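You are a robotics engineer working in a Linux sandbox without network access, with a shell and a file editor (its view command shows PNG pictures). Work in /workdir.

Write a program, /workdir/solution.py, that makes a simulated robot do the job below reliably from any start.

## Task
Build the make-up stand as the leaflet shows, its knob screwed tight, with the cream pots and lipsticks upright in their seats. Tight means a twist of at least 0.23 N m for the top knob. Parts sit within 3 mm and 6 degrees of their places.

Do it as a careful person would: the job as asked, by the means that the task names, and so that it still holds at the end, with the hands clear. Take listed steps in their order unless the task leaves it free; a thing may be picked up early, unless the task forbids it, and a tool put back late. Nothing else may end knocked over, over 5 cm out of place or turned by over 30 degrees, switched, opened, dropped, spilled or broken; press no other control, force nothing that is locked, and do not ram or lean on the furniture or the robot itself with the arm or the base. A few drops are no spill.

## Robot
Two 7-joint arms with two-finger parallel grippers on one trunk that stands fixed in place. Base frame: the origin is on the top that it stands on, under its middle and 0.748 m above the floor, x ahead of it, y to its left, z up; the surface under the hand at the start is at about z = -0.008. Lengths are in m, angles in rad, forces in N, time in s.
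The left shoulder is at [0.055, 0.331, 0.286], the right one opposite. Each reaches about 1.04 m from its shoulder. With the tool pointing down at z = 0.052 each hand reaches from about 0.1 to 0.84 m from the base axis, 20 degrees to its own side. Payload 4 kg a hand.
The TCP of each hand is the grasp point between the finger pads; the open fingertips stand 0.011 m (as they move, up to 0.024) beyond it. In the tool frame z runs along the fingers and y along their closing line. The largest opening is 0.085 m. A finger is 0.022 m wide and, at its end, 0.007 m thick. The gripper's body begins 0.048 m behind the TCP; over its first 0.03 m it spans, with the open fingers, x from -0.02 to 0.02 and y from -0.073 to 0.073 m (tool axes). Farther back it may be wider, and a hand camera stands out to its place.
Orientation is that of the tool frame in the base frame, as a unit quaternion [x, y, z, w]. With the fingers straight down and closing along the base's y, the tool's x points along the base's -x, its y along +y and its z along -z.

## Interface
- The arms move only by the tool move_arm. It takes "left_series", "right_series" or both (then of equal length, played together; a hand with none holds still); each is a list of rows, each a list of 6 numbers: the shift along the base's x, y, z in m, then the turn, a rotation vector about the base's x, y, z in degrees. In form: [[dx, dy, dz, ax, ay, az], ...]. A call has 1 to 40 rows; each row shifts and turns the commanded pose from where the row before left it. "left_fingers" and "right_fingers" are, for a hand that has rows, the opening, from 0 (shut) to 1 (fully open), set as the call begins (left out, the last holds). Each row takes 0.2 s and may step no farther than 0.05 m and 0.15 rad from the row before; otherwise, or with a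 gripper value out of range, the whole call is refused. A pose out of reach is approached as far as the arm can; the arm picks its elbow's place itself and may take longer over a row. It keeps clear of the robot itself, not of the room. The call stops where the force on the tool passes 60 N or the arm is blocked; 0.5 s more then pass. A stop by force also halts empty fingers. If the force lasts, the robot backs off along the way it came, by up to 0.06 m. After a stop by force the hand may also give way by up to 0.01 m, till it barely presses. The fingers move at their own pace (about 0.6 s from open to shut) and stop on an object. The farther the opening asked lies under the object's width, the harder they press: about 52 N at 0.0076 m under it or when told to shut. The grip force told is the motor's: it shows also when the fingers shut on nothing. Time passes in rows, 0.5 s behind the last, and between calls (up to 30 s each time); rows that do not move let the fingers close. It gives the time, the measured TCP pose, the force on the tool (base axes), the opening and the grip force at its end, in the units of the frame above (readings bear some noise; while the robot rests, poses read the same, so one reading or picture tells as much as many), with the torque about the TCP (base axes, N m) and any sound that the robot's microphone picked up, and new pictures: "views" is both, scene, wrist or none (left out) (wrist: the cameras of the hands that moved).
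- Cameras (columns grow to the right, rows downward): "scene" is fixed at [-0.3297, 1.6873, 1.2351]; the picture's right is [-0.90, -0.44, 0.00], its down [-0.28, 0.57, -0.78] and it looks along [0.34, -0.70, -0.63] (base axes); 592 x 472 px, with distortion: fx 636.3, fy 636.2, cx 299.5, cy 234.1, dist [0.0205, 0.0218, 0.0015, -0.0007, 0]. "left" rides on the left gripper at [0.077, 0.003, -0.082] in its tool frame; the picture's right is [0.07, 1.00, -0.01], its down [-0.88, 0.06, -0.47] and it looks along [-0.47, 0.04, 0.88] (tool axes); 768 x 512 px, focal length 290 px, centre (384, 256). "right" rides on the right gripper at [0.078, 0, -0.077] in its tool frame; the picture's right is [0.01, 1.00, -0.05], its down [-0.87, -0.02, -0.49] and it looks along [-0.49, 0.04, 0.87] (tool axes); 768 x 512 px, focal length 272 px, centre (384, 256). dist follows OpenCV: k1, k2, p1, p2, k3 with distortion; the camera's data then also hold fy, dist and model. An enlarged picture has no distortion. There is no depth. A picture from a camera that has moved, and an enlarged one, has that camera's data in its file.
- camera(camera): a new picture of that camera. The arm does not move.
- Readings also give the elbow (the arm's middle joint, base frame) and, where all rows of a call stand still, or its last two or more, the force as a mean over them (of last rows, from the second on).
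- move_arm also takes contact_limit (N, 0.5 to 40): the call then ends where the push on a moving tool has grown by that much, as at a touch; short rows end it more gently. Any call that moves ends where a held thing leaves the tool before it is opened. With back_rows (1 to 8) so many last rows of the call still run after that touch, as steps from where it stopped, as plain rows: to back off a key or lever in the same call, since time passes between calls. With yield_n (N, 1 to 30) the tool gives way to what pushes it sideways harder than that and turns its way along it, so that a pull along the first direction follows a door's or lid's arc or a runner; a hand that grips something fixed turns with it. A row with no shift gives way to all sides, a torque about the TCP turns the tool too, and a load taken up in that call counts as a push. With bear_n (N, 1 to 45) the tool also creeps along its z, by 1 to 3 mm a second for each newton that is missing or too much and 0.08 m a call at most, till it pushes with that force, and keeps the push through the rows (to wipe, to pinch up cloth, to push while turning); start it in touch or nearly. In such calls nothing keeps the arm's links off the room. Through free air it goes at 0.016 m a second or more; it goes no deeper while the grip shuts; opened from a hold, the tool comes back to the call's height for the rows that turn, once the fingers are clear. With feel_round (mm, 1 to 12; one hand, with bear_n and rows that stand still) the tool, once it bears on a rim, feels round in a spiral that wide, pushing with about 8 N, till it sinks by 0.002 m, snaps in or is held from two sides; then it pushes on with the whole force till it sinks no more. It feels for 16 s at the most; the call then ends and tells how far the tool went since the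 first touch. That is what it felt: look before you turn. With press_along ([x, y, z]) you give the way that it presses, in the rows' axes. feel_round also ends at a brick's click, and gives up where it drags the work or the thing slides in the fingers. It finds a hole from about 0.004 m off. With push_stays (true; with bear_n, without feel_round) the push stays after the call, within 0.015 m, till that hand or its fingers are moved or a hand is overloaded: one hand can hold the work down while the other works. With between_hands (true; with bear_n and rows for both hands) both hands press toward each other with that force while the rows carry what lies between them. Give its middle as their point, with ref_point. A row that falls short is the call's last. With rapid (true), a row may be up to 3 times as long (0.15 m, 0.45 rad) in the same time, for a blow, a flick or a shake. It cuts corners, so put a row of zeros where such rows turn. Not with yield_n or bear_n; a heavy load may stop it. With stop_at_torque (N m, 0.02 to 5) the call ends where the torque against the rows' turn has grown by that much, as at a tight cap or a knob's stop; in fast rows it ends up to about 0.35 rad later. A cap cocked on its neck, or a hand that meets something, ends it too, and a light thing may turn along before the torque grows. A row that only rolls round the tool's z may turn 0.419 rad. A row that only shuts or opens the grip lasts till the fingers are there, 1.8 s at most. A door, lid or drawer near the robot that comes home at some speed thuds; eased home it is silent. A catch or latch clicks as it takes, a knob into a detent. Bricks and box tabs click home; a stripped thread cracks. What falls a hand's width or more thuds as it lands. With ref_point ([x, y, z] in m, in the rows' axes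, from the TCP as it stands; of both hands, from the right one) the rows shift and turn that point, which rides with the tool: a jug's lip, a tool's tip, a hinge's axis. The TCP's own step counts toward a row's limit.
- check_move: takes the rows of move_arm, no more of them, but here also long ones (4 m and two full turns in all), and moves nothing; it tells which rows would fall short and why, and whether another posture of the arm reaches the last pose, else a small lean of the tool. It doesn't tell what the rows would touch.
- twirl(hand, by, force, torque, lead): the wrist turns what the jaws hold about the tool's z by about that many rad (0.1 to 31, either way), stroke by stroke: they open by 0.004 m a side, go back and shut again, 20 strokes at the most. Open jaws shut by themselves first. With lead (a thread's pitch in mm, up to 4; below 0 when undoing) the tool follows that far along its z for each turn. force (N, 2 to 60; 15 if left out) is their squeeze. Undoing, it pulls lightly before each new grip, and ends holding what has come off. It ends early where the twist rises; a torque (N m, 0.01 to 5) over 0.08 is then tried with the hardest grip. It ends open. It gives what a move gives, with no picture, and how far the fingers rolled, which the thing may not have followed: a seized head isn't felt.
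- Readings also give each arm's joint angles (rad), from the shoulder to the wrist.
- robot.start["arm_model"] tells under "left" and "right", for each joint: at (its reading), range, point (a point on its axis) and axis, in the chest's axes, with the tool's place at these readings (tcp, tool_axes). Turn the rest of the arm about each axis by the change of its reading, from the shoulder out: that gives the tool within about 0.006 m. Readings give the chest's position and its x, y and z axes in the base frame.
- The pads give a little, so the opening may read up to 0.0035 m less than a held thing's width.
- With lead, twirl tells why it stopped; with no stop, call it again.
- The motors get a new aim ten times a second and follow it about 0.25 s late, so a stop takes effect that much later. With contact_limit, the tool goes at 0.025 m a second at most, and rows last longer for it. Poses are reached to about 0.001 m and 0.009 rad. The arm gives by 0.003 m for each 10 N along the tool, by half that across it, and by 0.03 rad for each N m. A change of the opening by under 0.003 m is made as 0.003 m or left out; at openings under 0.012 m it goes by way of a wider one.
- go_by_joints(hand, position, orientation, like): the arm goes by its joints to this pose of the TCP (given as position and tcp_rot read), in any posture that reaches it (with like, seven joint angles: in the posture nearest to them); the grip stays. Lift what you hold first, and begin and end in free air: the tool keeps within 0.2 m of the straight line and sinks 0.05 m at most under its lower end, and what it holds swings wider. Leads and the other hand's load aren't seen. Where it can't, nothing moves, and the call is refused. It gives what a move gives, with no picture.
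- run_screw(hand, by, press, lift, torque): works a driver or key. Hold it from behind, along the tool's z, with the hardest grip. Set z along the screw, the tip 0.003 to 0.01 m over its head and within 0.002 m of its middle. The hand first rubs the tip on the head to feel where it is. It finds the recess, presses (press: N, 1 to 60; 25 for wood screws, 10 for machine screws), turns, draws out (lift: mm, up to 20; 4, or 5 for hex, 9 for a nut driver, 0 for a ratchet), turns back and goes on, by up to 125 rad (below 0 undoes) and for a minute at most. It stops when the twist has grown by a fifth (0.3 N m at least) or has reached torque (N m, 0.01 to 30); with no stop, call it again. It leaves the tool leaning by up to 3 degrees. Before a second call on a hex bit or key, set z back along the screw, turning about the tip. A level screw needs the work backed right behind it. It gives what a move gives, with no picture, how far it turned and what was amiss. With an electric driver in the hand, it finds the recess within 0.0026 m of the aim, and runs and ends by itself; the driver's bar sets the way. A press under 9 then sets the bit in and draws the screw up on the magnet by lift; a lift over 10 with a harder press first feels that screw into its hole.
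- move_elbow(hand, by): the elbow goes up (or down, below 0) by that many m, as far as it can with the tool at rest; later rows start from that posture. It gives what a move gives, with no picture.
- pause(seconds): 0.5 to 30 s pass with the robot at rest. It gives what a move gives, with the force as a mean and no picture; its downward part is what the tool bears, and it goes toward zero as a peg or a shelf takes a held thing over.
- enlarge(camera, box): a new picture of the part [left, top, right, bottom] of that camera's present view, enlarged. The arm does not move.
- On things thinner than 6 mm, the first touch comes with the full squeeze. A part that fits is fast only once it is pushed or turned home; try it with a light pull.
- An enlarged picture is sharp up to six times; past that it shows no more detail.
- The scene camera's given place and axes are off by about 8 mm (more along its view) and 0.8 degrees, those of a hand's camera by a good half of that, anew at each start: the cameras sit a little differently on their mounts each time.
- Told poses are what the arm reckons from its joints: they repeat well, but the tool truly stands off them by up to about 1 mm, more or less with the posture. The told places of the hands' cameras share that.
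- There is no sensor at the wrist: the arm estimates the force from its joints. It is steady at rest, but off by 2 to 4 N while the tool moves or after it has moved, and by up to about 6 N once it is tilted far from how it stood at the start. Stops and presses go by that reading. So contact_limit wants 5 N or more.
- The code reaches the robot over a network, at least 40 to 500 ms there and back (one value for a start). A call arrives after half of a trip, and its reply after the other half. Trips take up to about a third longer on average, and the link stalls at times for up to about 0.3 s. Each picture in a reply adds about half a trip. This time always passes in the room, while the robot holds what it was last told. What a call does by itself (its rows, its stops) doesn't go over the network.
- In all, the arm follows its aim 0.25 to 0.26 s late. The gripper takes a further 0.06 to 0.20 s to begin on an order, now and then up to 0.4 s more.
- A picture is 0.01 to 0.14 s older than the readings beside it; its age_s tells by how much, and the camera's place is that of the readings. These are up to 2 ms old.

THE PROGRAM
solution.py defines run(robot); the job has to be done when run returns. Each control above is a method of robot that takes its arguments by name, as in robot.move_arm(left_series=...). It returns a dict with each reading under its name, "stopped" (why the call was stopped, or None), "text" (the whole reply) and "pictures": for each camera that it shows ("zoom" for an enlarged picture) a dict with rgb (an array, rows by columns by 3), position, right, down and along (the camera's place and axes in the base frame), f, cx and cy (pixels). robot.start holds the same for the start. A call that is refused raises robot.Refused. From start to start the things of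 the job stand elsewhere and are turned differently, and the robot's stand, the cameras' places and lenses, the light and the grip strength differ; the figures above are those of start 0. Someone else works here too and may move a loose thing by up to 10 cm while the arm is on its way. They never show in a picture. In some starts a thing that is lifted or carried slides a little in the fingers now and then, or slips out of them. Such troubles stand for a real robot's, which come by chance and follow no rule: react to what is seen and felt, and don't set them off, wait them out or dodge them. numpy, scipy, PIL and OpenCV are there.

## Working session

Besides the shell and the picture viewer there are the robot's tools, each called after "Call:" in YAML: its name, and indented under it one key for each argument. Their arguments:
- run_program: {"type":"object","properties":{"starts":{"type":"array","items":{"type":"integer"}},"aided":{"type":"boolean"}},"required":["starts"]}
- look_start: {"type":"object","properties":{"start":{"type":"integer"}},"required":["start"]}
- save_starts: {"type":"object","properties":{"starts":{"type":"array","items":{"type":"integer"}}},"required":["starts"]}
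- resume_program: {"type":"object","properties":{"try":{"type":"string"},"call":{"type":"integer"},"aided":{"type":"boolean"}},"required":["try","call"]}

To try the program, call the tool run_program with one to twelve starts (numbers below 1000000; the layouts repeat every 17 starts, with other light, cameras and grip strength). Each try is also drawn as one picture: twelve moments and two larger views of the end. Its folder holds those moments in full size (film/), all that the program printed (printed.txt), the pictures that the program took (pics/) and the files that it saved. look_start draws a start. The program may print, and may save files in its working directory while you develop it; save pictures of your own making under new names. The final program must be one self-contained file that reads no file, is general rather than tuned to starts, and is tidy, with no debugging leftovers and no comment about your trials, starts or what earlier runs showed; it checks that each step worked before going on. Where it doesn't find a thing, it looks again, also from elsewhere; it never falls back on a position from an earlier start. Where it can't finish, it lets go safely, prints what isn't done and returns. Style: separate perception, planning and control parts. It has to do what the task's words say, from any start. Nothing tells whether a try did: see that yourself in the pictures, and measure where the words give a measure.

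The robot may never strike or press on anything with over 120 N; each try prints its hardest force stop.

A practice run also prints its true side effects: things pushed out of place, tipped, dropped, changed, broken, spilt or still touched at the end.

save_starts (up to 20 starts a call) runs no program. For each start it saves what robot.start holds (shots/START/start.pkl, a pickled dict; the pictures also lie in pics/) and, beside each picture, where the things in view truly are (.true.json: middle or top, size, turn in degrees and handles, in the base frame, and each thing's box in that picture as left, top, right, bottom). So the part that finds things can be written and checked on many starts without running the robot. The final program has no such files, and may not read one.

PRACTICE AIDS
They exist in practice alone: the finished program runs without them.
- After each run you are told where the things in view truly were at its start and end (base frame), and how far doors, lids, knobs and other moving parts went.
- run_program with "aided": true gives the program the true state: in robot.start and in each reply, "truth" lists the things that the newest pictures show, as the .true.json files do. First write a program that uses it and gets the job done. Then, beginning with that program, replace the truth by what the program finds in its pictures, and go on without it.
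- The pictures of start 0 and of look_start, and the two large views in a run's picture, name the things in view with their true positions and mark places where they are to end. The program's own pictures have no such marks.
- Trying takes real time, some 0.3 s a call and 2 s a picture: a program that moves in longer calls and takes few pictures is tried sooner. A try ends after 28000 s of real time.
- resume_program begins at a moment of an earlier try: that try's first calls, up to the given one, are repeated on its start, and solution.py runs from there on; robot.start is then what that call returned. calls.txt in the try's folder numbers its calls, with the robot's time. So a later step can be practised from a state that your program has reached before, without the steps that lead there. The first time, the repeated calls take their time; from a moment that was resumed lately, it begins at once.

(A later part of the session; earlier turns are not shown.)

```bash
cd /workdir && cat src/d_find.py
```

```text
# =====================================================================================
# Perception: colours, and finding parts on the table
# =====================================================================================

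def chroma(colours):
    """Logarithms of red and of blue over green, which light and shade hardly change."""
    logs = np.log(colours + 4)
    return logs[..., ::2] - logs[..., 1:2]


def commonest(values, width):
    """The middle of the densest cluster of two-dimensional values."""
    counts, first, second = np.histogram2d(*values.T, bins=150, range=[[-1.5, 1.5]] * 2)
    i, j = np.unravel_index(ndimage.gaussian_filter(counts, width / 0.02).argmax(), counts.shape)
    return np.median(values[norm(values - [first[i], second[j]]) < 3 * width + 0.02], axis=0)


class Palette:
    """How white things and the bare table look to a camera, learnt from pairs of a wide and an enlarged view.

    Enlarged views have a colour cast of their own.
    """

    def __init__(self, pairs, level):
        wide, close = pairs[0]
        pixels = np.mgrid[0.02:1:0.005, 0.02:1:0.005].T * close.size
        near, far = (cv2.blur(sample(view.colours, spots), (5, 5)).reshape(-1, 3)
                     for view, spots in ((close, pixels), (wide, wide.project(close.on_level(pixels, level)))))
        lit = (near.min(1) > 20) & (np.maximum(near, far).max(1) < 245)
        terms = np.c_[chroma(near[lit]), np.ones(lit.sum())]
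        self.cast = np.linalg.solve(terms.T @ terms + 5 * np.eye(3), terms.T @ (chroma(near[lit]) - chroma(far[lit])))
        spots = np.mgrid[0.1:0.8:0.01, -0.8:0.9:0.01, level:level + 1].reshape(3, -1).T
        colours, bright = [], []
        for view, _ in pairs:
            pixels = view.project(spots)
            colours.append(sample(view.colours, pixels[view.shows(pixels)]))
            bright.append(colours[-1].min(1) > np.percentile(colours[-1].min(1), 85))
        colours, bright = np.vstack(colours), np.concatenate(bright)
        self.white = commonest(chroma(colours[bright]), 0.02)
        tints = chroma(colours[colours.max(1) > 45]) - self.white
        self.table = commonest(tints[tints[:, 0] - tints[:, 1] > 0.1], 0.04)

    def masks(self, view):
        """For each colour, the pixels that have it."""
        tints = chroma(view.colours)
        tints = np.float32(tints - self.white - view.enlarged * (tints @ self.cast[:2] + self.cast[2]))
        red, blue = tints[..., 0], tints[..., 1]
        along, across = np.moveaxis(tints @ np.float32([unit(self.table), unit(self.table)[::-1] * [-1, 1]]).T, -1, 0)
        strength = along / norm(self.table)
        wooden = (strength > 0.5) & (strength < 1.6) & (np.abs(across) < 0.05 + 0.09 * along)
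        light = np.log(view.colours.sum(-1) + 12)
        shrunk = [cv2.resize(np.float32(image), None, fx=1 / 8, fy=1 / 8, interpolation=cv2.INTER_AREA)
                  for image in (light * wooden, wooden)]
        total, share = (cv2.GaussianBlur(image, (0, 0), 8) for image in shrunk)
        lighter = light - cv2.resize(total / np.maximum(share, 1e-6), tuple(view.size))
        redder = red + blue - self.table.sum()
        masks = {"table": wooden & (lighter < 0.3) & (lighter > -0.9),
                 "white": (np.hypot(red, blue) < 0.14) & (strength < 0.5),
                 "teal": red < -0.18,
                 "red": (red > 0.55) & (redder > 0.3),
                 "pink": (red > 0.16) & (red < 0.9) & (blue > -0.12) & (redder > 0.14) & (across > 0.06),
                 "gold": (blue - red < -0.15) & (blue < -0.12) & (red > -0.12) & (red < 0.45) & (~wooden | (lighter > 0.3))}
        masks["white or gold"] = cv2.morphologyEx(np.uint8(masks["white"] | masks["gold"]), cv2.MORPH_CLOSE, np.ones((7, 7), np.uint8))
        return {colour: cv2.morphologyEx(np.uint8(mask), cv2.MORPH_OPEN, np.ones((3, 3), np.uint8))
                for colour, mask in masks.items()}


def blobs(view, mask, height, core):
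    """The patches of a mask below the camera, as if they lay at a height, where they are wider than twice core.

    Yields the middle, the direction, half the length and half the width of each.
    """
    reach, step = 0.8 * (view.eye[2] - height), max(MM, core / 20)
    corner, cells = np.r_[view.eye[:2] - reach, height], max(int(2 * reach / step), 3)
    flat = np.pad(view.laid_flat(mask, corner, step, (cells, cells))[1:-1, 1:-1], 1)
    outlines = cv2.findContours(flat, cv2.RETR_LIST, cv2.CHAIN_APPROX_SIMPLE)[0]
    for outline in outlines:
        if cv2.contourArea(outline) * step ** 2 < (4 * core) ** 2:
            cv2.fillPoly(flat, [outline], 1)
    depth = cv2.distanceTransform(flat, cv2.DIST_L2, 5) * step
    labels, _ = ndimage.label(depth > core)
    for number, window in enumerate(ndimage.find_objects(labels), 1):
        inside = labels[window] == number
        points = (np.argwhere(inside) + [window[0].start, window[1].start]) * step + corner[:2]
        spread = points - points.mean(0)
        along = np.linalg.eigh(spread.T @ spread)[1][:, 1]
        yield (np.r_[points.mean(0), height], math.atan2(along[1], along[0]), np.ptp(spread @ along) / 2 + core,
               depth[window][inside].max())


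def guesses(kind, shape, view, level):
    """Rough poses of a part, standing or lying on a level, that would explain patches of its colour."""
    for rest in shape.rests:
        patch = apply(rest, shape.patch)
        centre, (long, wide, high) = (patch.max(0) + patch.min(0)) / 2, np.ptp(patch, axis=0) / 2
        least, most = min(long, wide), max(long, wide)
        for middle, direction, length, width in blobs(view, view.masks[shape.colour], level + centre[2], 0.6 * least):
            smear = high * np.abs((middle - view.eye) @ rot_z(direction)) / (view.eye[2] - middle[2]) + 4 * MM
            if 0.75 * most < length < 1.1 * math.hypot(long, wide) + smear[0] and 0.75 * least < width < 1.2 * least + smear[1]:
                if rest is not shape.rests[0]:
                    turns = np.arange(0, 360, 180 if most > 1.6 * least else 20)
                elif shape.symmetry == 4:
                    turns = np.arange(0, 90, 5 if shape.radius > 0.05 else 10)
                else:
                    turns = np.zeros(1)
                yield [Thing(kind, shape, upright(*middle, direction + turn) @ shifted(rest, -centre)) for turn in turns * DEG]


def colour_share(thing, view):
    """How much of the thing shows in its own colour."""
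    pixels = view.masks[thing.shape.colour][view.stencil(apply(thing.pose, thing.shape.patch))]
    return pixels.mean() if len(pixels) else 0.0


def in_sight(points, view, others=()):
    """Which of the points a view shows."""
    seen = view.shows(view.project(points))
    for other in (*view.screens, *others):
        seen &= ~other.hides(points, view.eye)
    return seen


def may_sit_askew(thing):
    """Dividers do so in their racks, and so may whatever does not stand upright."""
    return "divider" in thing.kind or tilt_of(thing.pose) > 0.1


def loose_doubt(thing, shift):
    """How far a part on the table may be from its pose."""
    if may_sit_askew(thing):
        return [shift, shift, 0.004, 0.1, 0.1, 0.1]
    return [shift, shift, 0.0007, 0.004, 0.004, 0.1]


def overlap(first, second):
    """Whether two things claim the same room, or nearly so if they have the same colour."""
    least = 7 * MM if first.shape.colour == second.shape.colour else 0
    return norm(first.middle - second.middle) < first.shape.bound + second.shape.bound and any(
        one.distance(apply(other.pose, other.shape.core)).min() < least for one, other in ((first, second), (second, first)))


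class Survey:
    """Views from above, and the parts that two or more of them agree on.

    wanted tells how many of each kind are sought, and known are the things whose places are sure.
    """

    def __init__(self, shapes, level, wanted, known):
        self.shapes, self.level, self.wanted, self.known = shapes, level, wanted, known
        self.views, self.hints, self.single, self.sightings = [], [], [], []

    def add(self, view):
        """Takes hints from a view. If it is enlarged, they are fitted to it, and then to the other views."""
        self.views.append(view)
        sure = self.known + [thing for score, thing in self.sightings if score > 0.9]
        for kind in self.wanted:
            for options in guesses(kind, self.shapes[kind], view, self.level):
                self.hints.append(options[0])
                if view.enlarged and not any(overlap(thing, options[0]) for thing in sure):
                    thing = slide(options, view, (), 4 * MM)
                    fit = Fit(thing, [view], loose_doubt(thing, 0.003), spacing=max(2 * MM, thing.shape.radius / 20))
                    if fit.quality > 0.55:
                        self.single.append(thing.at(fit.pose))
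        for thing in list(self.single):
            witnesses = self._witnesses(thing)
            if len(witnesses) > 1:
                self.single.remove(thing)
                self.sightings.append(self._appraise(thing, witnesses, sure))

    def _witnesses(self, thing):
        """The three sharpest views that show the thing, each from another place."""
        chosen = []
        for view in sorted(self.views, key=lambda view: view.pixel_size(thing.middle) * norm(view.eye - thing.middle)):
            if len(chosen) < 3 and all(norm(view.eye - other.eye) > 0.04 for other in chosen) and \
                    in_sight(thing.corners[::7], view).mean() > 0.8 and colour_share(thing, view) > 0.35:
                chosen.append(view)
        return chosen

    @staticmethod
    def _appraise(thing, views, others):
        """A score for how well the views show the thing's edges and its colour, and the thing fitted to them.

        Round parts are glossy and get an allowance for the edges that this costs them.
        """
        spacing = max(1.5 * MM, thing.shape.radius / 25)
        thing = thing.at(Fit(thing, views, loose_doubt(thing, 0.003), others, spacing=spacing).pose)
        fits = [Fit(thing, [view], [0.001] * 3 + [0.003] * 3, others, 1.2 * MM, spacing=spacing) for view in views]
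        edges = np.mean(sorted(0.7 * fit.quality + 0.3 * fit.weakest for fit in fits)[-2:])
        colour = min(max(colour_share(thing, view) for view in views) / 0.7, 1)
        return edges * colour + 0.1 * (not thing.shape.symmetry) - 0.12 * thing.tipped, thing

    def parts(self, least):
        """The best sightings of what is wanted, down to a least score."""
        kept = []
        for score, thing in sorted(self.sightings, key=lambda sighting: -sighting[0]):
            if score > least and sum(other.kind == thing.kind for other in kept) < self.wanted[thing.kind] and \
                    not any(overlap(thing, other) for other in self.known + kept):
                kept.append(thing)
        return kept

    def open_questions(self):
        """Where parts have been seen only from aside, where hints of those that lack lie, and how many these are."""
        found = self.parts(0.7)
        lacking = self.wanted - Counter(thing.kind for thing in found)
        aside = [thing.middle for thing in found if min(norm((view.eye - thing.middle)[:2]) for view in self.views) > 0.17]
        hints = [hint.middle for hint in self.hints if hint.kind in lacking and
                 not any(overlap(hint, thing) for thing in self.known + found)]
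        return aside, hints, lacking


def discs_in(view, level):
    """The tiers and the foot as far as a view shows them, each with the size that the kit seems to have."""
    for middle, _, length, width in blobs(view, view.masks["white or gold"], level + 0.018, 0.045):
        for kind, radius in DISC_RADII.items():
            scale = width / (radius * MM)
            if abs(scale - 1) < 0.14 and length < 1.25 * width:
                disc = Thing(kind, kit_shapes(scale)[kind], upright(*middle[:2], level))
                disc = slide(turned(disc, range(0, 90, 5)), view, (), 5 * MM)
                fit = Fit(disc, [view], [0.01] * 3 + [0.01, 0.01, 0.1], reach=4 * MM, spacing=3 * MM)
                if fit.quality > 0.75:
                    yield disc.at(fit.pose), scale
                    break


class Calibration:
    """How the cameras sit on the hands, the kit's size and the table's height, from views of tiers at rest."""

    NOISE = np.repeat([0.3 * MM, 0.002], 3)

    def __init__(self, scale):
        self.scale, self.corrections, self.targets, self.sightings, self.misses = scale, {}, {}, [], {}

    def begin(self, hand, tier):
        self.sightings = [each for each in self.sightings if each[0] != hand]
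        self.corrections[hand], self.targets[hand] = np.eye(4), tier.pose

    def add(self, hand, view, frame):
        """Takes in the pose at which a view shows the hand's tier, and solves anew."""
        seen = inverse(view.camera) @ frame
        self.sightings.append((hand, view.told, seen[:3, 3] / self.scale, seen[:3, :3]))

        def misses(values):
            self.scale, rows = values[0], values[1:].reshape(-1, 10)
            for name, row in zip(self.targets, rows):
                self.corrections[name], self.targets[name] = pose(row[:3], rot(row[3:6])), upright(*row[6:])
            errors = [difference(told @ self.corrections[name] @ pose(place * self.scale, axes), self.targets[name])
                      for name, told, place, axes in self.sightings] / self.NOISE
            self.misses[hand] = np.sqrt(np.mean(errors[[each[0] == hand for each in self.sightings]] ** 2))
            return np.r_[errors.ravel(), rows[:, :6].ravel() / 0.006, rows[:, 8] / 0.01, (self.scale - 1) / 0.1]

        start = [np.r_[np.zeros(6), target[:3, 3], yaw_of(target)] for target in self.targets.values()]
        misses(least_squares(misses, np.r_[self.scale, np.ravel(start)], loss="soft_l1", f_scale=2, x_scale=1e-3).x)

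    @property
    def level(self):
        return np.mean([target[2, 3] for target in self.targets.values()])

    @classmethod
    def most_telling(cls, cameras, target, count):
        """The indices of those camera poses whose views of a target settle the unknowns best."""
        gains = []
        for camera in cameras:
            axes, ray = camera[:3, :3], target - camera[:3, 3]
            slopes = np.block([[axes, np.cross(axes.T, ray).T, ray[:, None], np.eye(3, 4)],
                               [np.zeros((3, 3)), axes, np.zeros((3, 4)), UP[:, None]]]) / cls.NOISE[:, None]
            gains.append(slopes.T @ slopes)
        known, chosen = np.eye(11) / 0.02 ** 2, []
        for _ in range(min(count, len(gains))):
            worth = np.linalg.slogdet(known + gains)[1]
            worth[chosen] = -np.inf
            chosen.append(worth.argmax())
            known = known + gains[chosen[-1]]
        return chosen


class Room:
    """How tall unknown things may be at each spot: every sight line to the bare table lowers that."""

    CORNER, STEP, CELLS = np.array([-0.5, -1.2]), 0.004, (400, 600)
    HEIGHTS = np.r_[0:0.1:0.008, 0.104:0.361:0.016]

    def __init__(self, level, free):
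        """free are places that are known not to lie behind a wall."""
        self.level, self.changes = level, 0
        self.tops = np.full(self.CELLS, self.HEIGHTS[-1], np.float32)
        self.border = cv2.convexHull(np.float32(free)[:, :2].copy())

    def carve(self, view):
        _, labels, sizes, _ = cv2.connectedComponentsWithStats(cv2.erode(view.masks["table"], np.ones((3, 3), np.uint8)))
        bare = np.uint8((labels > 0) & (sizes[labels, cv2.CC_STAT_AREA] > 2000))
        for height in self.HEIGHTS[::-1]:
            seen = view.laid_flat(bare, np.r_[self.CORNER, self.level + height], self.STEP, self.CELLS)
            self.tops[(seen > 0) & (self.tops > height)] = height
        spots = np.argwhere(cv2.morphologyEx(seen, cv2.MORPH_OPEN, np.ones((15, 15), np.uint8))) * self.STEP + self.CORNER
        spots = spots[norm(spots - view.eye[:2]) < 1.5 * view.eye[2]]
        self.border = cv2.convexHull(np.float32(np.r_[self.border[:, 0], spots]))
        self.changes += 1

    def explain(self, corners):
        """Takes a known thing out of the unknown."""
        fill(self.tops, (corners[:, :2] - self.CORNER) / self.STEP, 0, rim=2)
        self.changes += 1

    def vantage_points(self, things):
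        """Spots beyond what seems tall next to the things, from above which it may prove to be low."""
        tall = cv2.morphologyEx(np.uint8(self.heights() > 0.15), cv2.MORPH_OPEN, np.ones((2, 2), np.uint8))
        tall = np.argwhere(tall) * self.STEP + self.CORNER
        for thing in things:
            ways = tall - thing.middle[:2]
            way = ways[norm(ways).argmin()]
            if norm(way) < (0.3 if thing.kind == "foot" else 0.13):
                yield thing.middle[:2] + way + 0.18 * unit(way)

    def heights(self):
        """The heights over the table, with a wall wherever no table has been seen."""
        inside = fill(np.zeros(self.CELLS, np.uint8), (self.border[:, 0] - self.CORNER) / self.STEP, 1)
        return np.where(inside > 0, self.tops, np.float32(2))


def fill(grid, cells, value, rim=0):
    """Sets the convex hull of some cells of a grid, and a rim round it, to a value."""
    hull = cv2.convexHull(np.int32((cells[:, ::-1] * 16).round()))
    if rim:
        cv2.polylines(grid, [hull], True, value, 2 * rim + 1, shift=4)
    return cv2.fillConvexPoly(grid, hull, value, shift=4)
```

```bash
cd /workdir && cat src/dd_close.py src/e_scene.py src/f_kin.py src/g_space.py
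```

```text
# =====================================================================================
# Perception: parts from close by
# =====================================================================================

def presence(thing, view, others):
    """The share of a thing's unhidden spots that show its colour, or 1 if too few are in sight to tell."""
    patch = thing.shape.patch
    points = apply(thing.pose, np.vstack([patch.mean(0) + share * (patch[::len(patch) // 30 + 1] - patch.mean(0)) for share in (0.4, 0.8)]))
    seen = in_sight(points, view, others)
    mask = cv2.dilate(view.masks[thing.shape.colour], np.ones((5, 5), np.uint8))
    return sample(mask, view.project(points[seen])).mean() if seen.mean() > 0.3 else 1.0


def bears_out(fit, thing, view, others, least):
    """Whether a fit shows that the thing is there: by most of its edges, or by a least share of them and its colour."""
    return fit.quality > 0.8 or (fit.quality > least and presence(thing.at(fit.pose), view, others) > 0.3)


def is_gone(thing, view, others):
    """Whether a view shows that a thing is not where it was."""
    small = thing.shape.radius < 0.06
    if small and presence(thing, view, others) > 0.15:
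        return False
    fit = Fit(thing, [view], loose_doubt(thing, 0.003), others, 4 * MM, spacing=2 * fine_spacing(thing))
    return fit.quality < 0.6 if small else fit.count > 120 and fit.quality < 0.4


def refound(thing, views, others, first):
    """A loose thing as close views show it, or None if it is not there. Later views only shift it on its level."""
    turns = [0] if not thing.shape.symmetry else range(-42, 43, 3) if first and thing.kind in ("foot", "sleeve") else (-3, 0, 3)
    doubt = loose_doubt(thing, 0.003) if first else [0.002, 0.002, 0.0002, 0.002, 0.002, 0.05]
    starts = [thing]
    if first and "divider" in thing.kind:
        starts += [thing.at(raised(thing.pose, up * MM) @ pose(axes=rot_x(roll * DEG))) for up in (0, 6, -6) for roll in (-5, 5)]
    fit = best_of(Fit(slide(turned(start, turns), views[-1], others, 6 * MM), views, doubt, others, spacing=fine_spacing(thing))
                  for start in starts)
    shot("find", views[-1], thing, fit, others)  #dev
    return thing.at(fit.pose) if bears_out(fit, thing, views[-1], others, 0.5 if thing.shape.symmetry else 0.35) else None


def fine_spacing(thing):
    return 1.5 * MM if thing.shape.radius > 0.06 else 0.8 * MM


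def grip_axes(tool):
    """Axes of which the second is the fingers' closing line and the third points upward."""
    level = unit(np.cross(tool[:3, 1], UP))
    return np.c_[level, tool[:3, 1], np.cross(level, tool[:3, 1])]


def steady_in_grip(thing, view, others, tool):
    """The fit of a thing that sits between the fingers about as it is thought to."""
    fit = Fit(thing, [view], [0.0007, 0.0007, 0.0002, 0.01, 0.008, 0.01], others, 2 * MM, grip_axes(tool), spacing=fine_spacing(thing))
    shot("held", view, thing, fit, others)  #dev
    return fit


def slid_in_grip(thing, view, others, tool):
    """The fit of a thing that may have slid and swung between the fingers."""
    axes = grip_axes(tool)
    swung = [thing.at(tool @ pose(axes=rot_y(angle * DEG)) @ inverse(tool) @ thing.pose) for angle in range(-20, 21, 4)]
    fit = Fit(slide(swung, view, others, 0.012, axes[:, ::2]), [view], [0.003, 0.0003, 0.003, 0.004, 0.1, 0.004], others, 2 * MM,
              axes, spacing=fine_spacing(thing))
    shot("slid", view, thing, fit, others)  #dev
    return fit


def as_left(thing, views, others):
    """A thing that has just been let go as close views show it, or None if it is not there."""
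    for start in (thing, slide([thing.at(raised(thing.pose, up * MM)) for up in range(0, 25, 4)], views[0], others, 6 * MM)):
        fit = Fit(start, views, [0.001] * 3 + [0.03] * 3, others, 2.5 * MM, spacing=fine_spacing(thing))
        shot("left", views[0], thing, fit, others)  #dev
        if bears_out(fit, thing, views[0], others, 0.6 if thing.shape.symmetry else 0.45):
            return thing.at(fit.pose)
    return None


# =====================================================================================
# Perception: what is known of the work place
# =====================================================================================

class Place:
    """Where a part belongs, in the foot's frame, and on which part.

    entry is how far above that it meets the stand first; proud is how far above that it rests until screwed down.
    """

    def __init__(self, kind, frame, carrier=None, entry=0.0, proud=0.0):
        self.kind, self.frame, self.carrier, self.entry, self.proud = kind, frame, carrier, entry, proud


def leaflet_steps(shapes, u):
    """The places that each step of the leaflet fills."""
    foot = Place("foot", pose())

    def on_post(kind, height, proud=0.0):
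        return Place(kind, pose(UP * height * u), foot, (STUD_TOP - height) * u, proud * u)

    def on_tier(kind, tier, frames, entry):
        return [Place(kind, tier.frame @ frame, tier, (entry - TIER_FLOOR) * u) for frame in frames]

    large, small = on_post("large tier", FOOT_TOP), on_post("small tier", FOOT_TOP + HUB_TOP + SLEEVE_TOP)
    return [[foot], [large],
            on_tier("long divider", large, shapes["large tier"].slots, HUB_TOP),
            on_tier("pot", large, shapes["large tier"].seats, 11.5),
            [on_post("sleeve", FOOT_TOP + HUB_TOP)], [small],
            on_tier("short divider", small, shapes["small tier"].slots, HUB_TOP),
            [on_post("knob", FOOT_TOP + 2 * HUB_TOP + SLEEVE_TOP, proud=7.0)],
            on_tier("lipstick", small, shapes["small tier"].seats, 19.5)]


class Scene:
    """The room, the loose parts, and the stand with the places on it that are filled."""

    def __init__(self, room, scale):
        self.room, self.unit, self.shapes = room, scale * MM, kit_shapes(scale)
        self.steps = leaflet_steps(self.shapes, self.unit)
        self.places = [place for step in self.steps for place in step]
        self.knob_place = next(place for place in self.places if place.proud)
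        self.loose, self.racks, self.filled, self.last_seen = [], [], [], []
        self.post = Place("post", pose(), entry=STUD_TOP * self.unit)
        self.stand, self.post_yaw, self.stand_sure = pose(), 0.0, False

    def part_at(self, place):
        return Thing(place.kind, self.shapes[place.kind], self.stand @ place.frame)

    def goal(self, place):
        return raised(self.part_at(place).pose, place.proud)

    def sits_well(self, thing, place):
        return any((gap(thing.pose, goal) < [3 * MM, 6 * DEG]).all() for goal in self.goal(place) @ like_turns(thing.shape.symmetry or 180))

    def open_places(self):
        """What is still to be filled of the first step that is not done."""
        return next(filter(None, ([place for place in step if place not in self.filled] for step in self.steps)), [])

    def built(self, but=None):
        return [self.part_at(place) for place in self.filled if place is not but]

    def things(self):
        return self.loose + self.racks + self.built()

    def near(self, thing):
        """The other things that may hide some of a thing."""
        return [other for other in self.things() if other is not thing and
                norm(other.middle - thing.middle) < other.shape.bound + thing.shape.bound + 0.1]

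    def stock(self, kind):
        return [thing for thing in self.loose if thing.kind == kind]

    def missing(self, loads):
        """How many parts of each kind are neither built in, nor held, nor known to be somewhere."""
        return Counter(place.kind for place in self.places if place not in self.filled) - \
            Counter(thing.kind for thing in self.loose + loads)

    def take_in(self, thing):
        """Adds a part. The rack under a divider is of the table's colour, so it is assumed rather than seen."""
        for place in self.open_places() if self.filled else []:
            if place.kind == thing.kind and self.sits_well(thing, place):
                return self.filled.append(place)
        self.loose.append(thing)
        self.room.explain(thing.corners)
        if "divider" in thing.kind and not thing.tipped and not self.filled:
            self.racks.append(Thing("rack", self.shapes["rack"], upright(*thing.middle[:2], self.room.level, yaw_of(thing.pose))))
            self.room.explain(self.racks[-1].corners)

    def lose(self, things):
        self.loose = [thing for thing in self.loose if thing not in things]
        self.last_seen = [thing.middle for thing in things] + self.last_seen[-1:]

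    def settled(self, thing):
        """The thing resting squarely on the table, if it seems to and is not in a rack."""
        axes, down = thing.pose[:3, :3], thing.corners[:, 2].min() < self.room.level + 0.01
        if not down or norm(axes[2] - axes[2].round()) > 10 * DEG or ("divider" in thing.kind and not thing.tipped):
            return thing
        axes = rot(np.cross(axes @ axes[2].round(), UP)) @ axes
        return thing.at(pose((*thing.middle[:2], self.room.level)) @ thing.shape.resting(axes))

    def anchors(self, place):
        """The built parts that tell where a place is: its tier, or else the topmost disc and the post."""
        if place.carrier.kind != "foot":
            return [place.carrier]
        return [[other for other in self.filled if other.kind in DISC_RADII][-1]] + [self.post] * (self.knob_place not in self.filled)

    def telling_corners(self, anchor):
        """The corners of as much of a built part as needs to be seen."""
        corners = self.part_at(anchor).corners
        return corners[corners[:, 2] > self.stand[2, 3] + 0.1] if anchor is self.post else corners

    def sight_stand(self, anchor, place, view, turns=None):
        """Moves the stand to where a view shows a built part, most exactly at a place. Tells whether it shows it.

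        turns are angles by which it may have turned. The post shows its turn only from straight above.
        """
        part, turnable = self.part_at(anchor), "tier" in anchor.kind or (anchor is self.post and turns)
        others = self.built(but=self.places[0] if anchor is self.post else anchor) + self.loose
        doubt, reach = [0.003, 0.003, 0.001, 0.004, 0.004], 6 * MM
        if anchor is self.post:
            part, doubt, reach = part.at(upright(*part.pose[:3, 3], self.post_yaw)), [0.001, 0.001, 0.0001, 0.0005, 0.0005], 3 * MM
        start = slide(turned(part, (turns or (-3, 0, 3)) if turnable else [0]), view, others, reach)
        fit = Fit(start, [view], [*doubt, 0.05 if turnable else 0.0005], others, reach / 2, spacing=fine_spacing(part))
        shot("stand", view, part, fit, others)  #dev
        if fit.quality > 0.55:
            frame, point = fit.pose @ inverse(anchor.frame), place.frame[:3, 3] + UP * place.entry
            self.stand = upright(*apply(frame, point), yaw_of(frame)) @ pose(-point)
            self.post_yaw = yaw_of(frame) if anchor is self.post else self.post_yaw
        self.stand_sure = fit.quality > 0.55 or (anchor is self.post and not turns)
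        return self.stand_sure

    def supposing(self, **changes):
        other = copy.copy(self)
        vars(other).update(changes)
        return other


# =====================================================================================
# Planning: kinematics
# =====================================================================================

class Kinematics:
    """Forward and inverse kinematics of one arm, for many postures at once."""

    def __init__(self, model, chest):
        self.at = np.array(model["at"])
        self.limits = np.array(model["range"])
        self.points = apply(chest, model["point"])
        self.axes = unit(np.array(model["axis"]) @ chest[:3, :3].T)
        self.tool = chest @ pose(model["tcp"], rot(rotvec(np.array(model["tool_axes"]).T)))
        tool, points, axes = (value[0] for value in self.forward(np.zeros((1, 7))))
        self.signs = np.sign(axes[:, 1] + axes[:, 2])
        self.shoulder = np.r_[points[0, :2], points[1, 2]]
        self.upper, self.lower, self.hand = np.diff([points[1, 2], points[3, 2], points[5, 2], tool[2, 3]])
        self.tool_at_zero = tool[:3, :3]

    def forward(self, joints):
        """Tool poses, and each joint's place and axis."""
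        count = len(joints)
        frame = np.tile(np.eye(4), (count, 1, 1))
        points, axes = np.zeros((2, count, 7, 3))
        for i in range(7):
            points[:, i] = frame[:, :3, :3] @ self.points[i] + frame[:, :3, 3]
            axes[:, i] = frame[:, :3, :3] @ self.axes[i]
            step = np.tile(np.eye(4), (count, 1, 1))
            step[:, :3, :3] = rot(np.outer(joints[:, i] - self.at[i], self.axes[i]))
            step[:, :3, 3] = self.points[i] - step[:, :3, :3] @ self.points[i]
            frame = frame @ step
        return frame @ self.tool, points, axes

    def follow(self, joints, targets, rounds=4):
        """The postures nearest to the given ones that reach the targets, and whether they do."""
        joints = np.array(joints, float)
        for remaining in range(rounds, -1, -1):
            tool, points, axes = self.forward(joints)
            error = np.c_[targets[:, :3, 3] - tool[:, :3, 3],
                          rotvec(targets[:, :3, :3] @ tool[:, :3, :3].transpose(0, 2, 1))]
            if not remaining:
                return joints, norm(error) < 2e-3
            columns = np.concatenate([np.cross(axes, tool[:, None, :3, 3] - points), axes], axis=2)
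            gram = columns.transpose(0, 2, 1) @ columns + 1e-5 * np.eye(6)
            joints += np.clip((columns @ np.linalg.solve(gram, error[..., None]))[..., 0], -0.5, 0.5)

    def solve(self, targets, swivel):
        """Postures for the targets with the elbow swung sideways from its highest place by swivel."""
        reach = targets[:, :3, 3] - self.hand * targets[:, :3, 2] - self.shoulder
        length = np.clip(norm(reach), 0.15, self.upper + self.lower - 0.005)
        along = unit(reach)
        side = unit(np.cross(UP, along))
        out = np.cross(along, side) * math.cos(swivel) + side * math.sin(swivel)
        ahead = (length ** 2 + self.upper ** 2 - self.lower ** 2) / (2 * length)
        elbow = along * ahead[:, None] + out * np.sqrt(np.maximum(self.upper ** 2 - ahead ** 2, 0))[:, None]
        hinge = unit(np.cross(elbow, along))
        upper, lower = unit(elbow), unit(along * length[:, None] - elbow)
        forearm = np.stack([np.cross(hinge, lower), hinge, lower], axis=2)
        shoulder = self._ball_joint(np.stack([np.cross(hinge, upper), hinge, upper], axis=2), 2)
        wrist = self._ball_joint(forearm.transpose(0, 2, 1) @ targets[:, :3, :3] @ self.tool_at_zero.T, 0)
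        bend = np.arccos(np.clip((upper * lower).sum(1), -1, 1))
        joints, reached = self.follow(np.c_[shoulder, bend, wrist] * self.signs, targets)
        return wrap(joints), reached

    @staticmethod
    def _ball_joint(axes, small):
        """Turns about z, y and z that give the axes, the one at index small within a quarter turn."""
        angles = np.c_[np.arctan2(axes[:, 1, 2], axes[:, 0, 2]), np.arccos(np.clip(axes[:, 2, 2], -1, 1)),
                       np.arctan2(axes[:, 2, 1], -axes[:, 2, 0])]
        other = wrap(angles * [1, -1, 1] + [math.pi, 0, math.pi])
        return np.where(np.abs(angles[:, [small]]) > math.pi / 2, other, angles)

    def margins(self, joints):
        """How far each joint is from the end of its range."""
        return np.minimum(joints - self.limits[:, 0], self.limits[:, 1] - joints)


# =====================================================================================
# Planning: free room, postures and routes
# =====================================================================================

# The robot's camera mast, as rods of (one end, the other, radius).
MAST = [((0, 0, 0), (0, 0, 0.03), 0.053), ((-0.1, 0, 0.08), (0.045, 0, 0.08), 0.033), ((0, 0, 0.09), (-0.27, 0, 1.09), 0.028)]


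class Space:
    """The room left free by what stands on the table, known or not, and by rods that stand for the robot.

    It is kept as maps of the greatest height within several distances of each spot.
    """

    STEP, UNIT = Room.STEP / 2, 0.1 * MM
    RINGS = np.array([0, 1, 2, 3, 4, 6, 8, 10, 13, 16, 20, 25, 31, 38, 46])

    def __init__(self, room, things, rods=()):
        self.level, self.rods = room.level, list(rods)
        self.maps = self._room_maps(room, room.changes).copy()
        for thing in things:
            low, patch = self._thing_maps(thing.shape, thing.pose.tobytes())
            window = self.maps[low[0]:, low[1]:][:len(patch), :patch.shape[1]]
            np.maximum(window, patch[:len(window), :window.shape[1]], out=window)

    @classmethod
    def _spread(cls, heights):
        maps = [np.int16(heights / cls.UNIT)]
        for inner, ring in zip(cls.RINGS, cls.RINGS[1:]):
            source, more = (maps[0], ring) if ring <= 4 else (maps[-1], ring - inner)
            maps.append(cv2.dilate(source, np.uint8(np.hypot(*np.mgrid[-more:more + 1, -more:more + 1]) <= more + 0.3)))
        return cv2.merge(maps)

    @classmethod
    @functools.lru_cache(1)
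    def _room_maps(cls, room, _changes):
        return cls._spread((room.heights() + np.float32(room.level)).repeat(2, 0).repeat(2, 1))

    @classmethod
    @functools.lru_cache(100)
    def _thing_maps(cls, shape, pose_bytes):
        """The first cell of a window round a thing, and the maps within it."""
        frame = np.frombuffer(pose_bytes).reshape(4, 4)
        cells = (apply(frame, shape.corners)[:, :2] - Room.CORNER) / cls.STEP
        low = np.maximum(cells.min(0).astype(int) - cls.RINGS[-1], 0)
        heights = np.full(np.ptp(cells, axis=0).astype(int) + 2 * cls.RINGS[-1] + 2, -1.0)
        for solid in shape.solids:
            corners = apply(frame, solid.corners)
            covered = np.argwhere(fill(np.zeros(heights.shape, np.uint8), (corners[:, :2] - Room.CORNER) / cls.STEP - low, 1))
            if tilt_of(frame) < 3 * DEG:
                spots = np.c_[(covered + low) * cls.STEP + Room.CORNER, np.full(len(covered), corners[:, 2].mean())]
                covered = covered[solid.distance(apply(inverse(frame), spots)) < 0]
            np.maximum.at(heights, tuple(covered.T), corners[:, 2].max())
        return low, cls._spread(heights)

    def with_rods(self, rods):
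        space = copy.copy(self)
        space.rods = self.rods + list(rods)
        return space

    def tops(self, points):
        """The greatest height within each of the rings round the points."""
        cells = np.clip(((points[..., :2] - Room.CORNER) / self.STEP).round(), 0, np.array(self.maps.shape[:2]) - 1).astype(int)
        return self.maps[cells[..., 0], cells[..., 1]] * np.float32(self.UNIT)

    def top_within(self, points, distance):
        return self.tops(points)[..., min(np.searchsorted(self.RINGS * self.STEP, distance), len(self.RINGS) - 1)]

    def clearance(self, centres, radii):
        """The least gap that each set of balls leaves."""
        above = np.maximum(np.float32(centres[..., 2:]) - self.tops(centres), 0)
        gaps = np.sqrt((above ** 2 + np.float32(np.r_[0, self.RINGS[:-1] + 0.5] * self.STEP) ** 2).min(-1))
        for start, end, radius in self.rods:
            along, away = np.subtract(end, start), centres - start
            share = np.clip(away @ along / (along @ along), 0, 1)
            gaps = np.minimum(gaps, norm(away - share[..., None] * along) - radius)
        return (gaps - radii).min(-1)

    def hand_clearance(self, tools, balls):
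        return self.clearance(balls[:, :3] @ tools[:, :3, :3].transpose(0, 2, 1) + tools[:, None, :3, 3], balls[:, 3])


def crowding(gaps, least, ample):
    """A cost that grows from nothing at an ample gap to one at the least, and is endless below that."""
    return np.where(gaps < least, np.inf, np.clip((ample - gaps) / (ample - least), 0, 1) ** 2)


class Reach:
    """Where an arm can go in a space with a hand and load that are given as balls."""

    SWIVELS = (0, 0.35, -0.35, 0.7, -0.7)
    LEAST_MARGINS = np.array([0.15, 0.06, 0.15, 0.05, 0.15, 0.06, 0.2])
    RUNG, FLOOR, CEILING = 0.04, 0.085, 0.5

    def __init__(self, kinematics, space, balls):
        self.kinematics, self.space, self.balls = kinematics, space, balls

    def _arm_clearance(self, places):
        shoulder, elbow, wrist = self.kinematics.shoulder, places[:, None, 3], places[:, None, 5]
        upper = shoulder + np.linspace(0.5, 1, 5)[:, None] * (elbow - shoulder)
        lower = elbow + np.linspace(0.15, 1, 6)[:, None] * (wrist - elbow)
        return self.space.clearance(np.concatenate([upper, lower], axis=1), 0.068)

    def clearance(self, joints):
        tools, places, _ = self.kinematics.forward(joints)
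        return np.minimum(self._arm_clearance(places), self.space.hand_clearance(tools, self.balls))

    def _strain(self, joints):
        """A cost for being near the joints' limits, a stretched elbow or wrist, or obstacles with the arm."""
        return crowding(self.kinematics.margins(joints), self.LEAST_MARGINS, self.LEAST_MARGINS + 0.25).sum(1) + \
            crowding(joints[:, 3], 0.3, 0.7) + crowding(np.abs(joints[:, 5]), 0.15, 0.4) + \
            crowding(self._arm_clearance(self.kinematics.forward(joints)[1]), 0.012, 0.04)

    def postures(self, targets, rise=0.0, least=MM):
        """The best posture for each tool pose from which the tool can also go up by rise, and its cost."""
        room = 2 * crowding(self.space.hand_clearance(targets, self.balls), least, least + 0.012)
        joints, costs = np.zeros((len(targets), 7)), np.full(len(targets), np.inf)
        for swivel in self.SWIVELS:
            index = np.flatnonzero(room + abs(swivel) < costs)
            if not len(index):
                continue
            low, reached = self.kinematics.solve(targets[index], swivel)
            cost = room[index] + abs(swivel) + np.where(reached, self._strain(low), np.inf)
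            if rise:
                high, reached = self.kinematics.follow(low, raised(targets[index], rise), 5)
                cost += np.where(reached & (np.abs(high - low).max(1) < 1.2), self._strain(high) / 2, np.inf)
            better = cost < costs[index]
            joints[index[better]], costs[index[better]] = low[better], cost[better]
        return joints, costs

    def straight(self, joints, shift, least=MM):
        """The posture after a straight move of the tool, or None if the arm cannot make it."""
        tool, joints = self.kinematics.forward(joints[None])[0], joints[None]
        least = min(least, self.clearance(joints)[0] - MM)
        for share in np.linspace(0, 1, math.ceil(norm(shift) / 0.02) + 1)[1:]:
            joints, reached = self.kinematics.follow(joints, shifted(tool, share * shift), 2)
            if not reached[0] or self.kinematics.margins(joints).min() < 0.02 or joints[0, 3] < 0.2 or \
                    self.clearance(joints)[0] < least:
                return None
        return joints[0]

    def _ladder(self, joints):
        """The posture and those straight above it."""
        rungs = [joints]
        for _ in np.arange(self.kinematics.forward(joints[None])[0][0, 2, 3] + self.RUNG, self.CEILING, self.RUNG):
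            higher = self.straight(rungs[-1], self.RUNG * UP)
            if higher is None:
                break
            rungs.append(higher)
        return rungs

    def _margins(self, joints, least):
        """How much clearer and higher the postures are than a swing needs, which stays above the loose parts."""
        tools = self.kinematics.forward(joints)[0]
        lowest = (tools[:, 2, :3] @ self.balls[:, :3].T + tools[:, 2, 3:] - self.balls[:, 3]).min(1)
        return np.minimum(lowest - self.space.level - self.FLOOR, self.clearance(joints) - least)

    def _free(self, start, end, least):
        """Whether a swing is free. From an end that is short of margin it has to lead to more."""
        path = np.linspace(start, end, 4 * int(np.abs(end - start).max() / 0.2) + 5)
        for part in (path[::4], path):
            margins, places = self._margins(part, least), self.kinematics.forward(part)[0][:, :3, 3]
            excused = np.min([margins[i] - MM + 0.2 * norm(places - places[i]) for i in (0, -1)], axis=0)
            if (margins < np.minimum(excused, 0)).any():
                return False
        return True

    def route(self, start, end, rest):
        """Postures that lead from above start to above end by turning the joints evenly, or None."""
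        ups, downs = self._ladder(start), self._ladder(end)
        for least in (0.022, 0.008):
            firsts, lasts = (np.flatnonzero(self._margins(np.array(rungs), least) > 0) for rungs in (ups, downs))
            for first, last in sorted(itertools.product(firsts, lasts), key=sum):
                if self._free(ups[first], downs[last], least):
                    return [ups[first], downs[last]]
        return self._detour(ups[-1], downs[-1], rest)

    def _detour(self, start, end, rest):
        """A route by way of postures that are scattered round and between its ends and the arm's rest, or None."""
        chance, corners = np.random.default_rng(0), np.array([start, end, rest])
        scattered = np.vstack([(chance.dirichlet([0.5] * 3, (150, 7)) * corners.T).sum(-1),
                               corners.repeat(50, 0) + chance.normal(0, 0.2, (150, 7))])
        scattered = scattered[self._strain(scattered) < np.inf]
        for least in (0.012, 0.004):
            stops = scattered[self._margins(scattered, least) > 0]
            firsts, lasts = ([home] + [stop for stop in stops[np.argsort(norm(stops - home))[:60:2]] if self._free(home, stop, least)]
                             for home in (start, end))
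            ways = [[start, first, last, end] for first, last in itertools.product(firsts, lasts)]
            for way in sorted(ways, key=lambda way: np.abs(np.diff(way, axis=0)).max(1).sum())[:200]:
                if self._free(way[1], way[2], least):
                    return way
        return None


def arm_rods(kinematics, joints):
    """An arm at a posture, as rods."""
    tool, places, _ = (value[0] for value in kinematics.forward(joints[None]))
    palm, camera, tips = apply(tool, [(0, 0, -0.07), (0.07, 0, -0.125), (0, 0, -0.01)])
    return [(kinematics.shoulder, places[3], 0.075), (places[3], places[5], 0.068), (places[5], palm, 0.075),
            (palm, camera, 0.055), (palm, tips, 0.05)]
```

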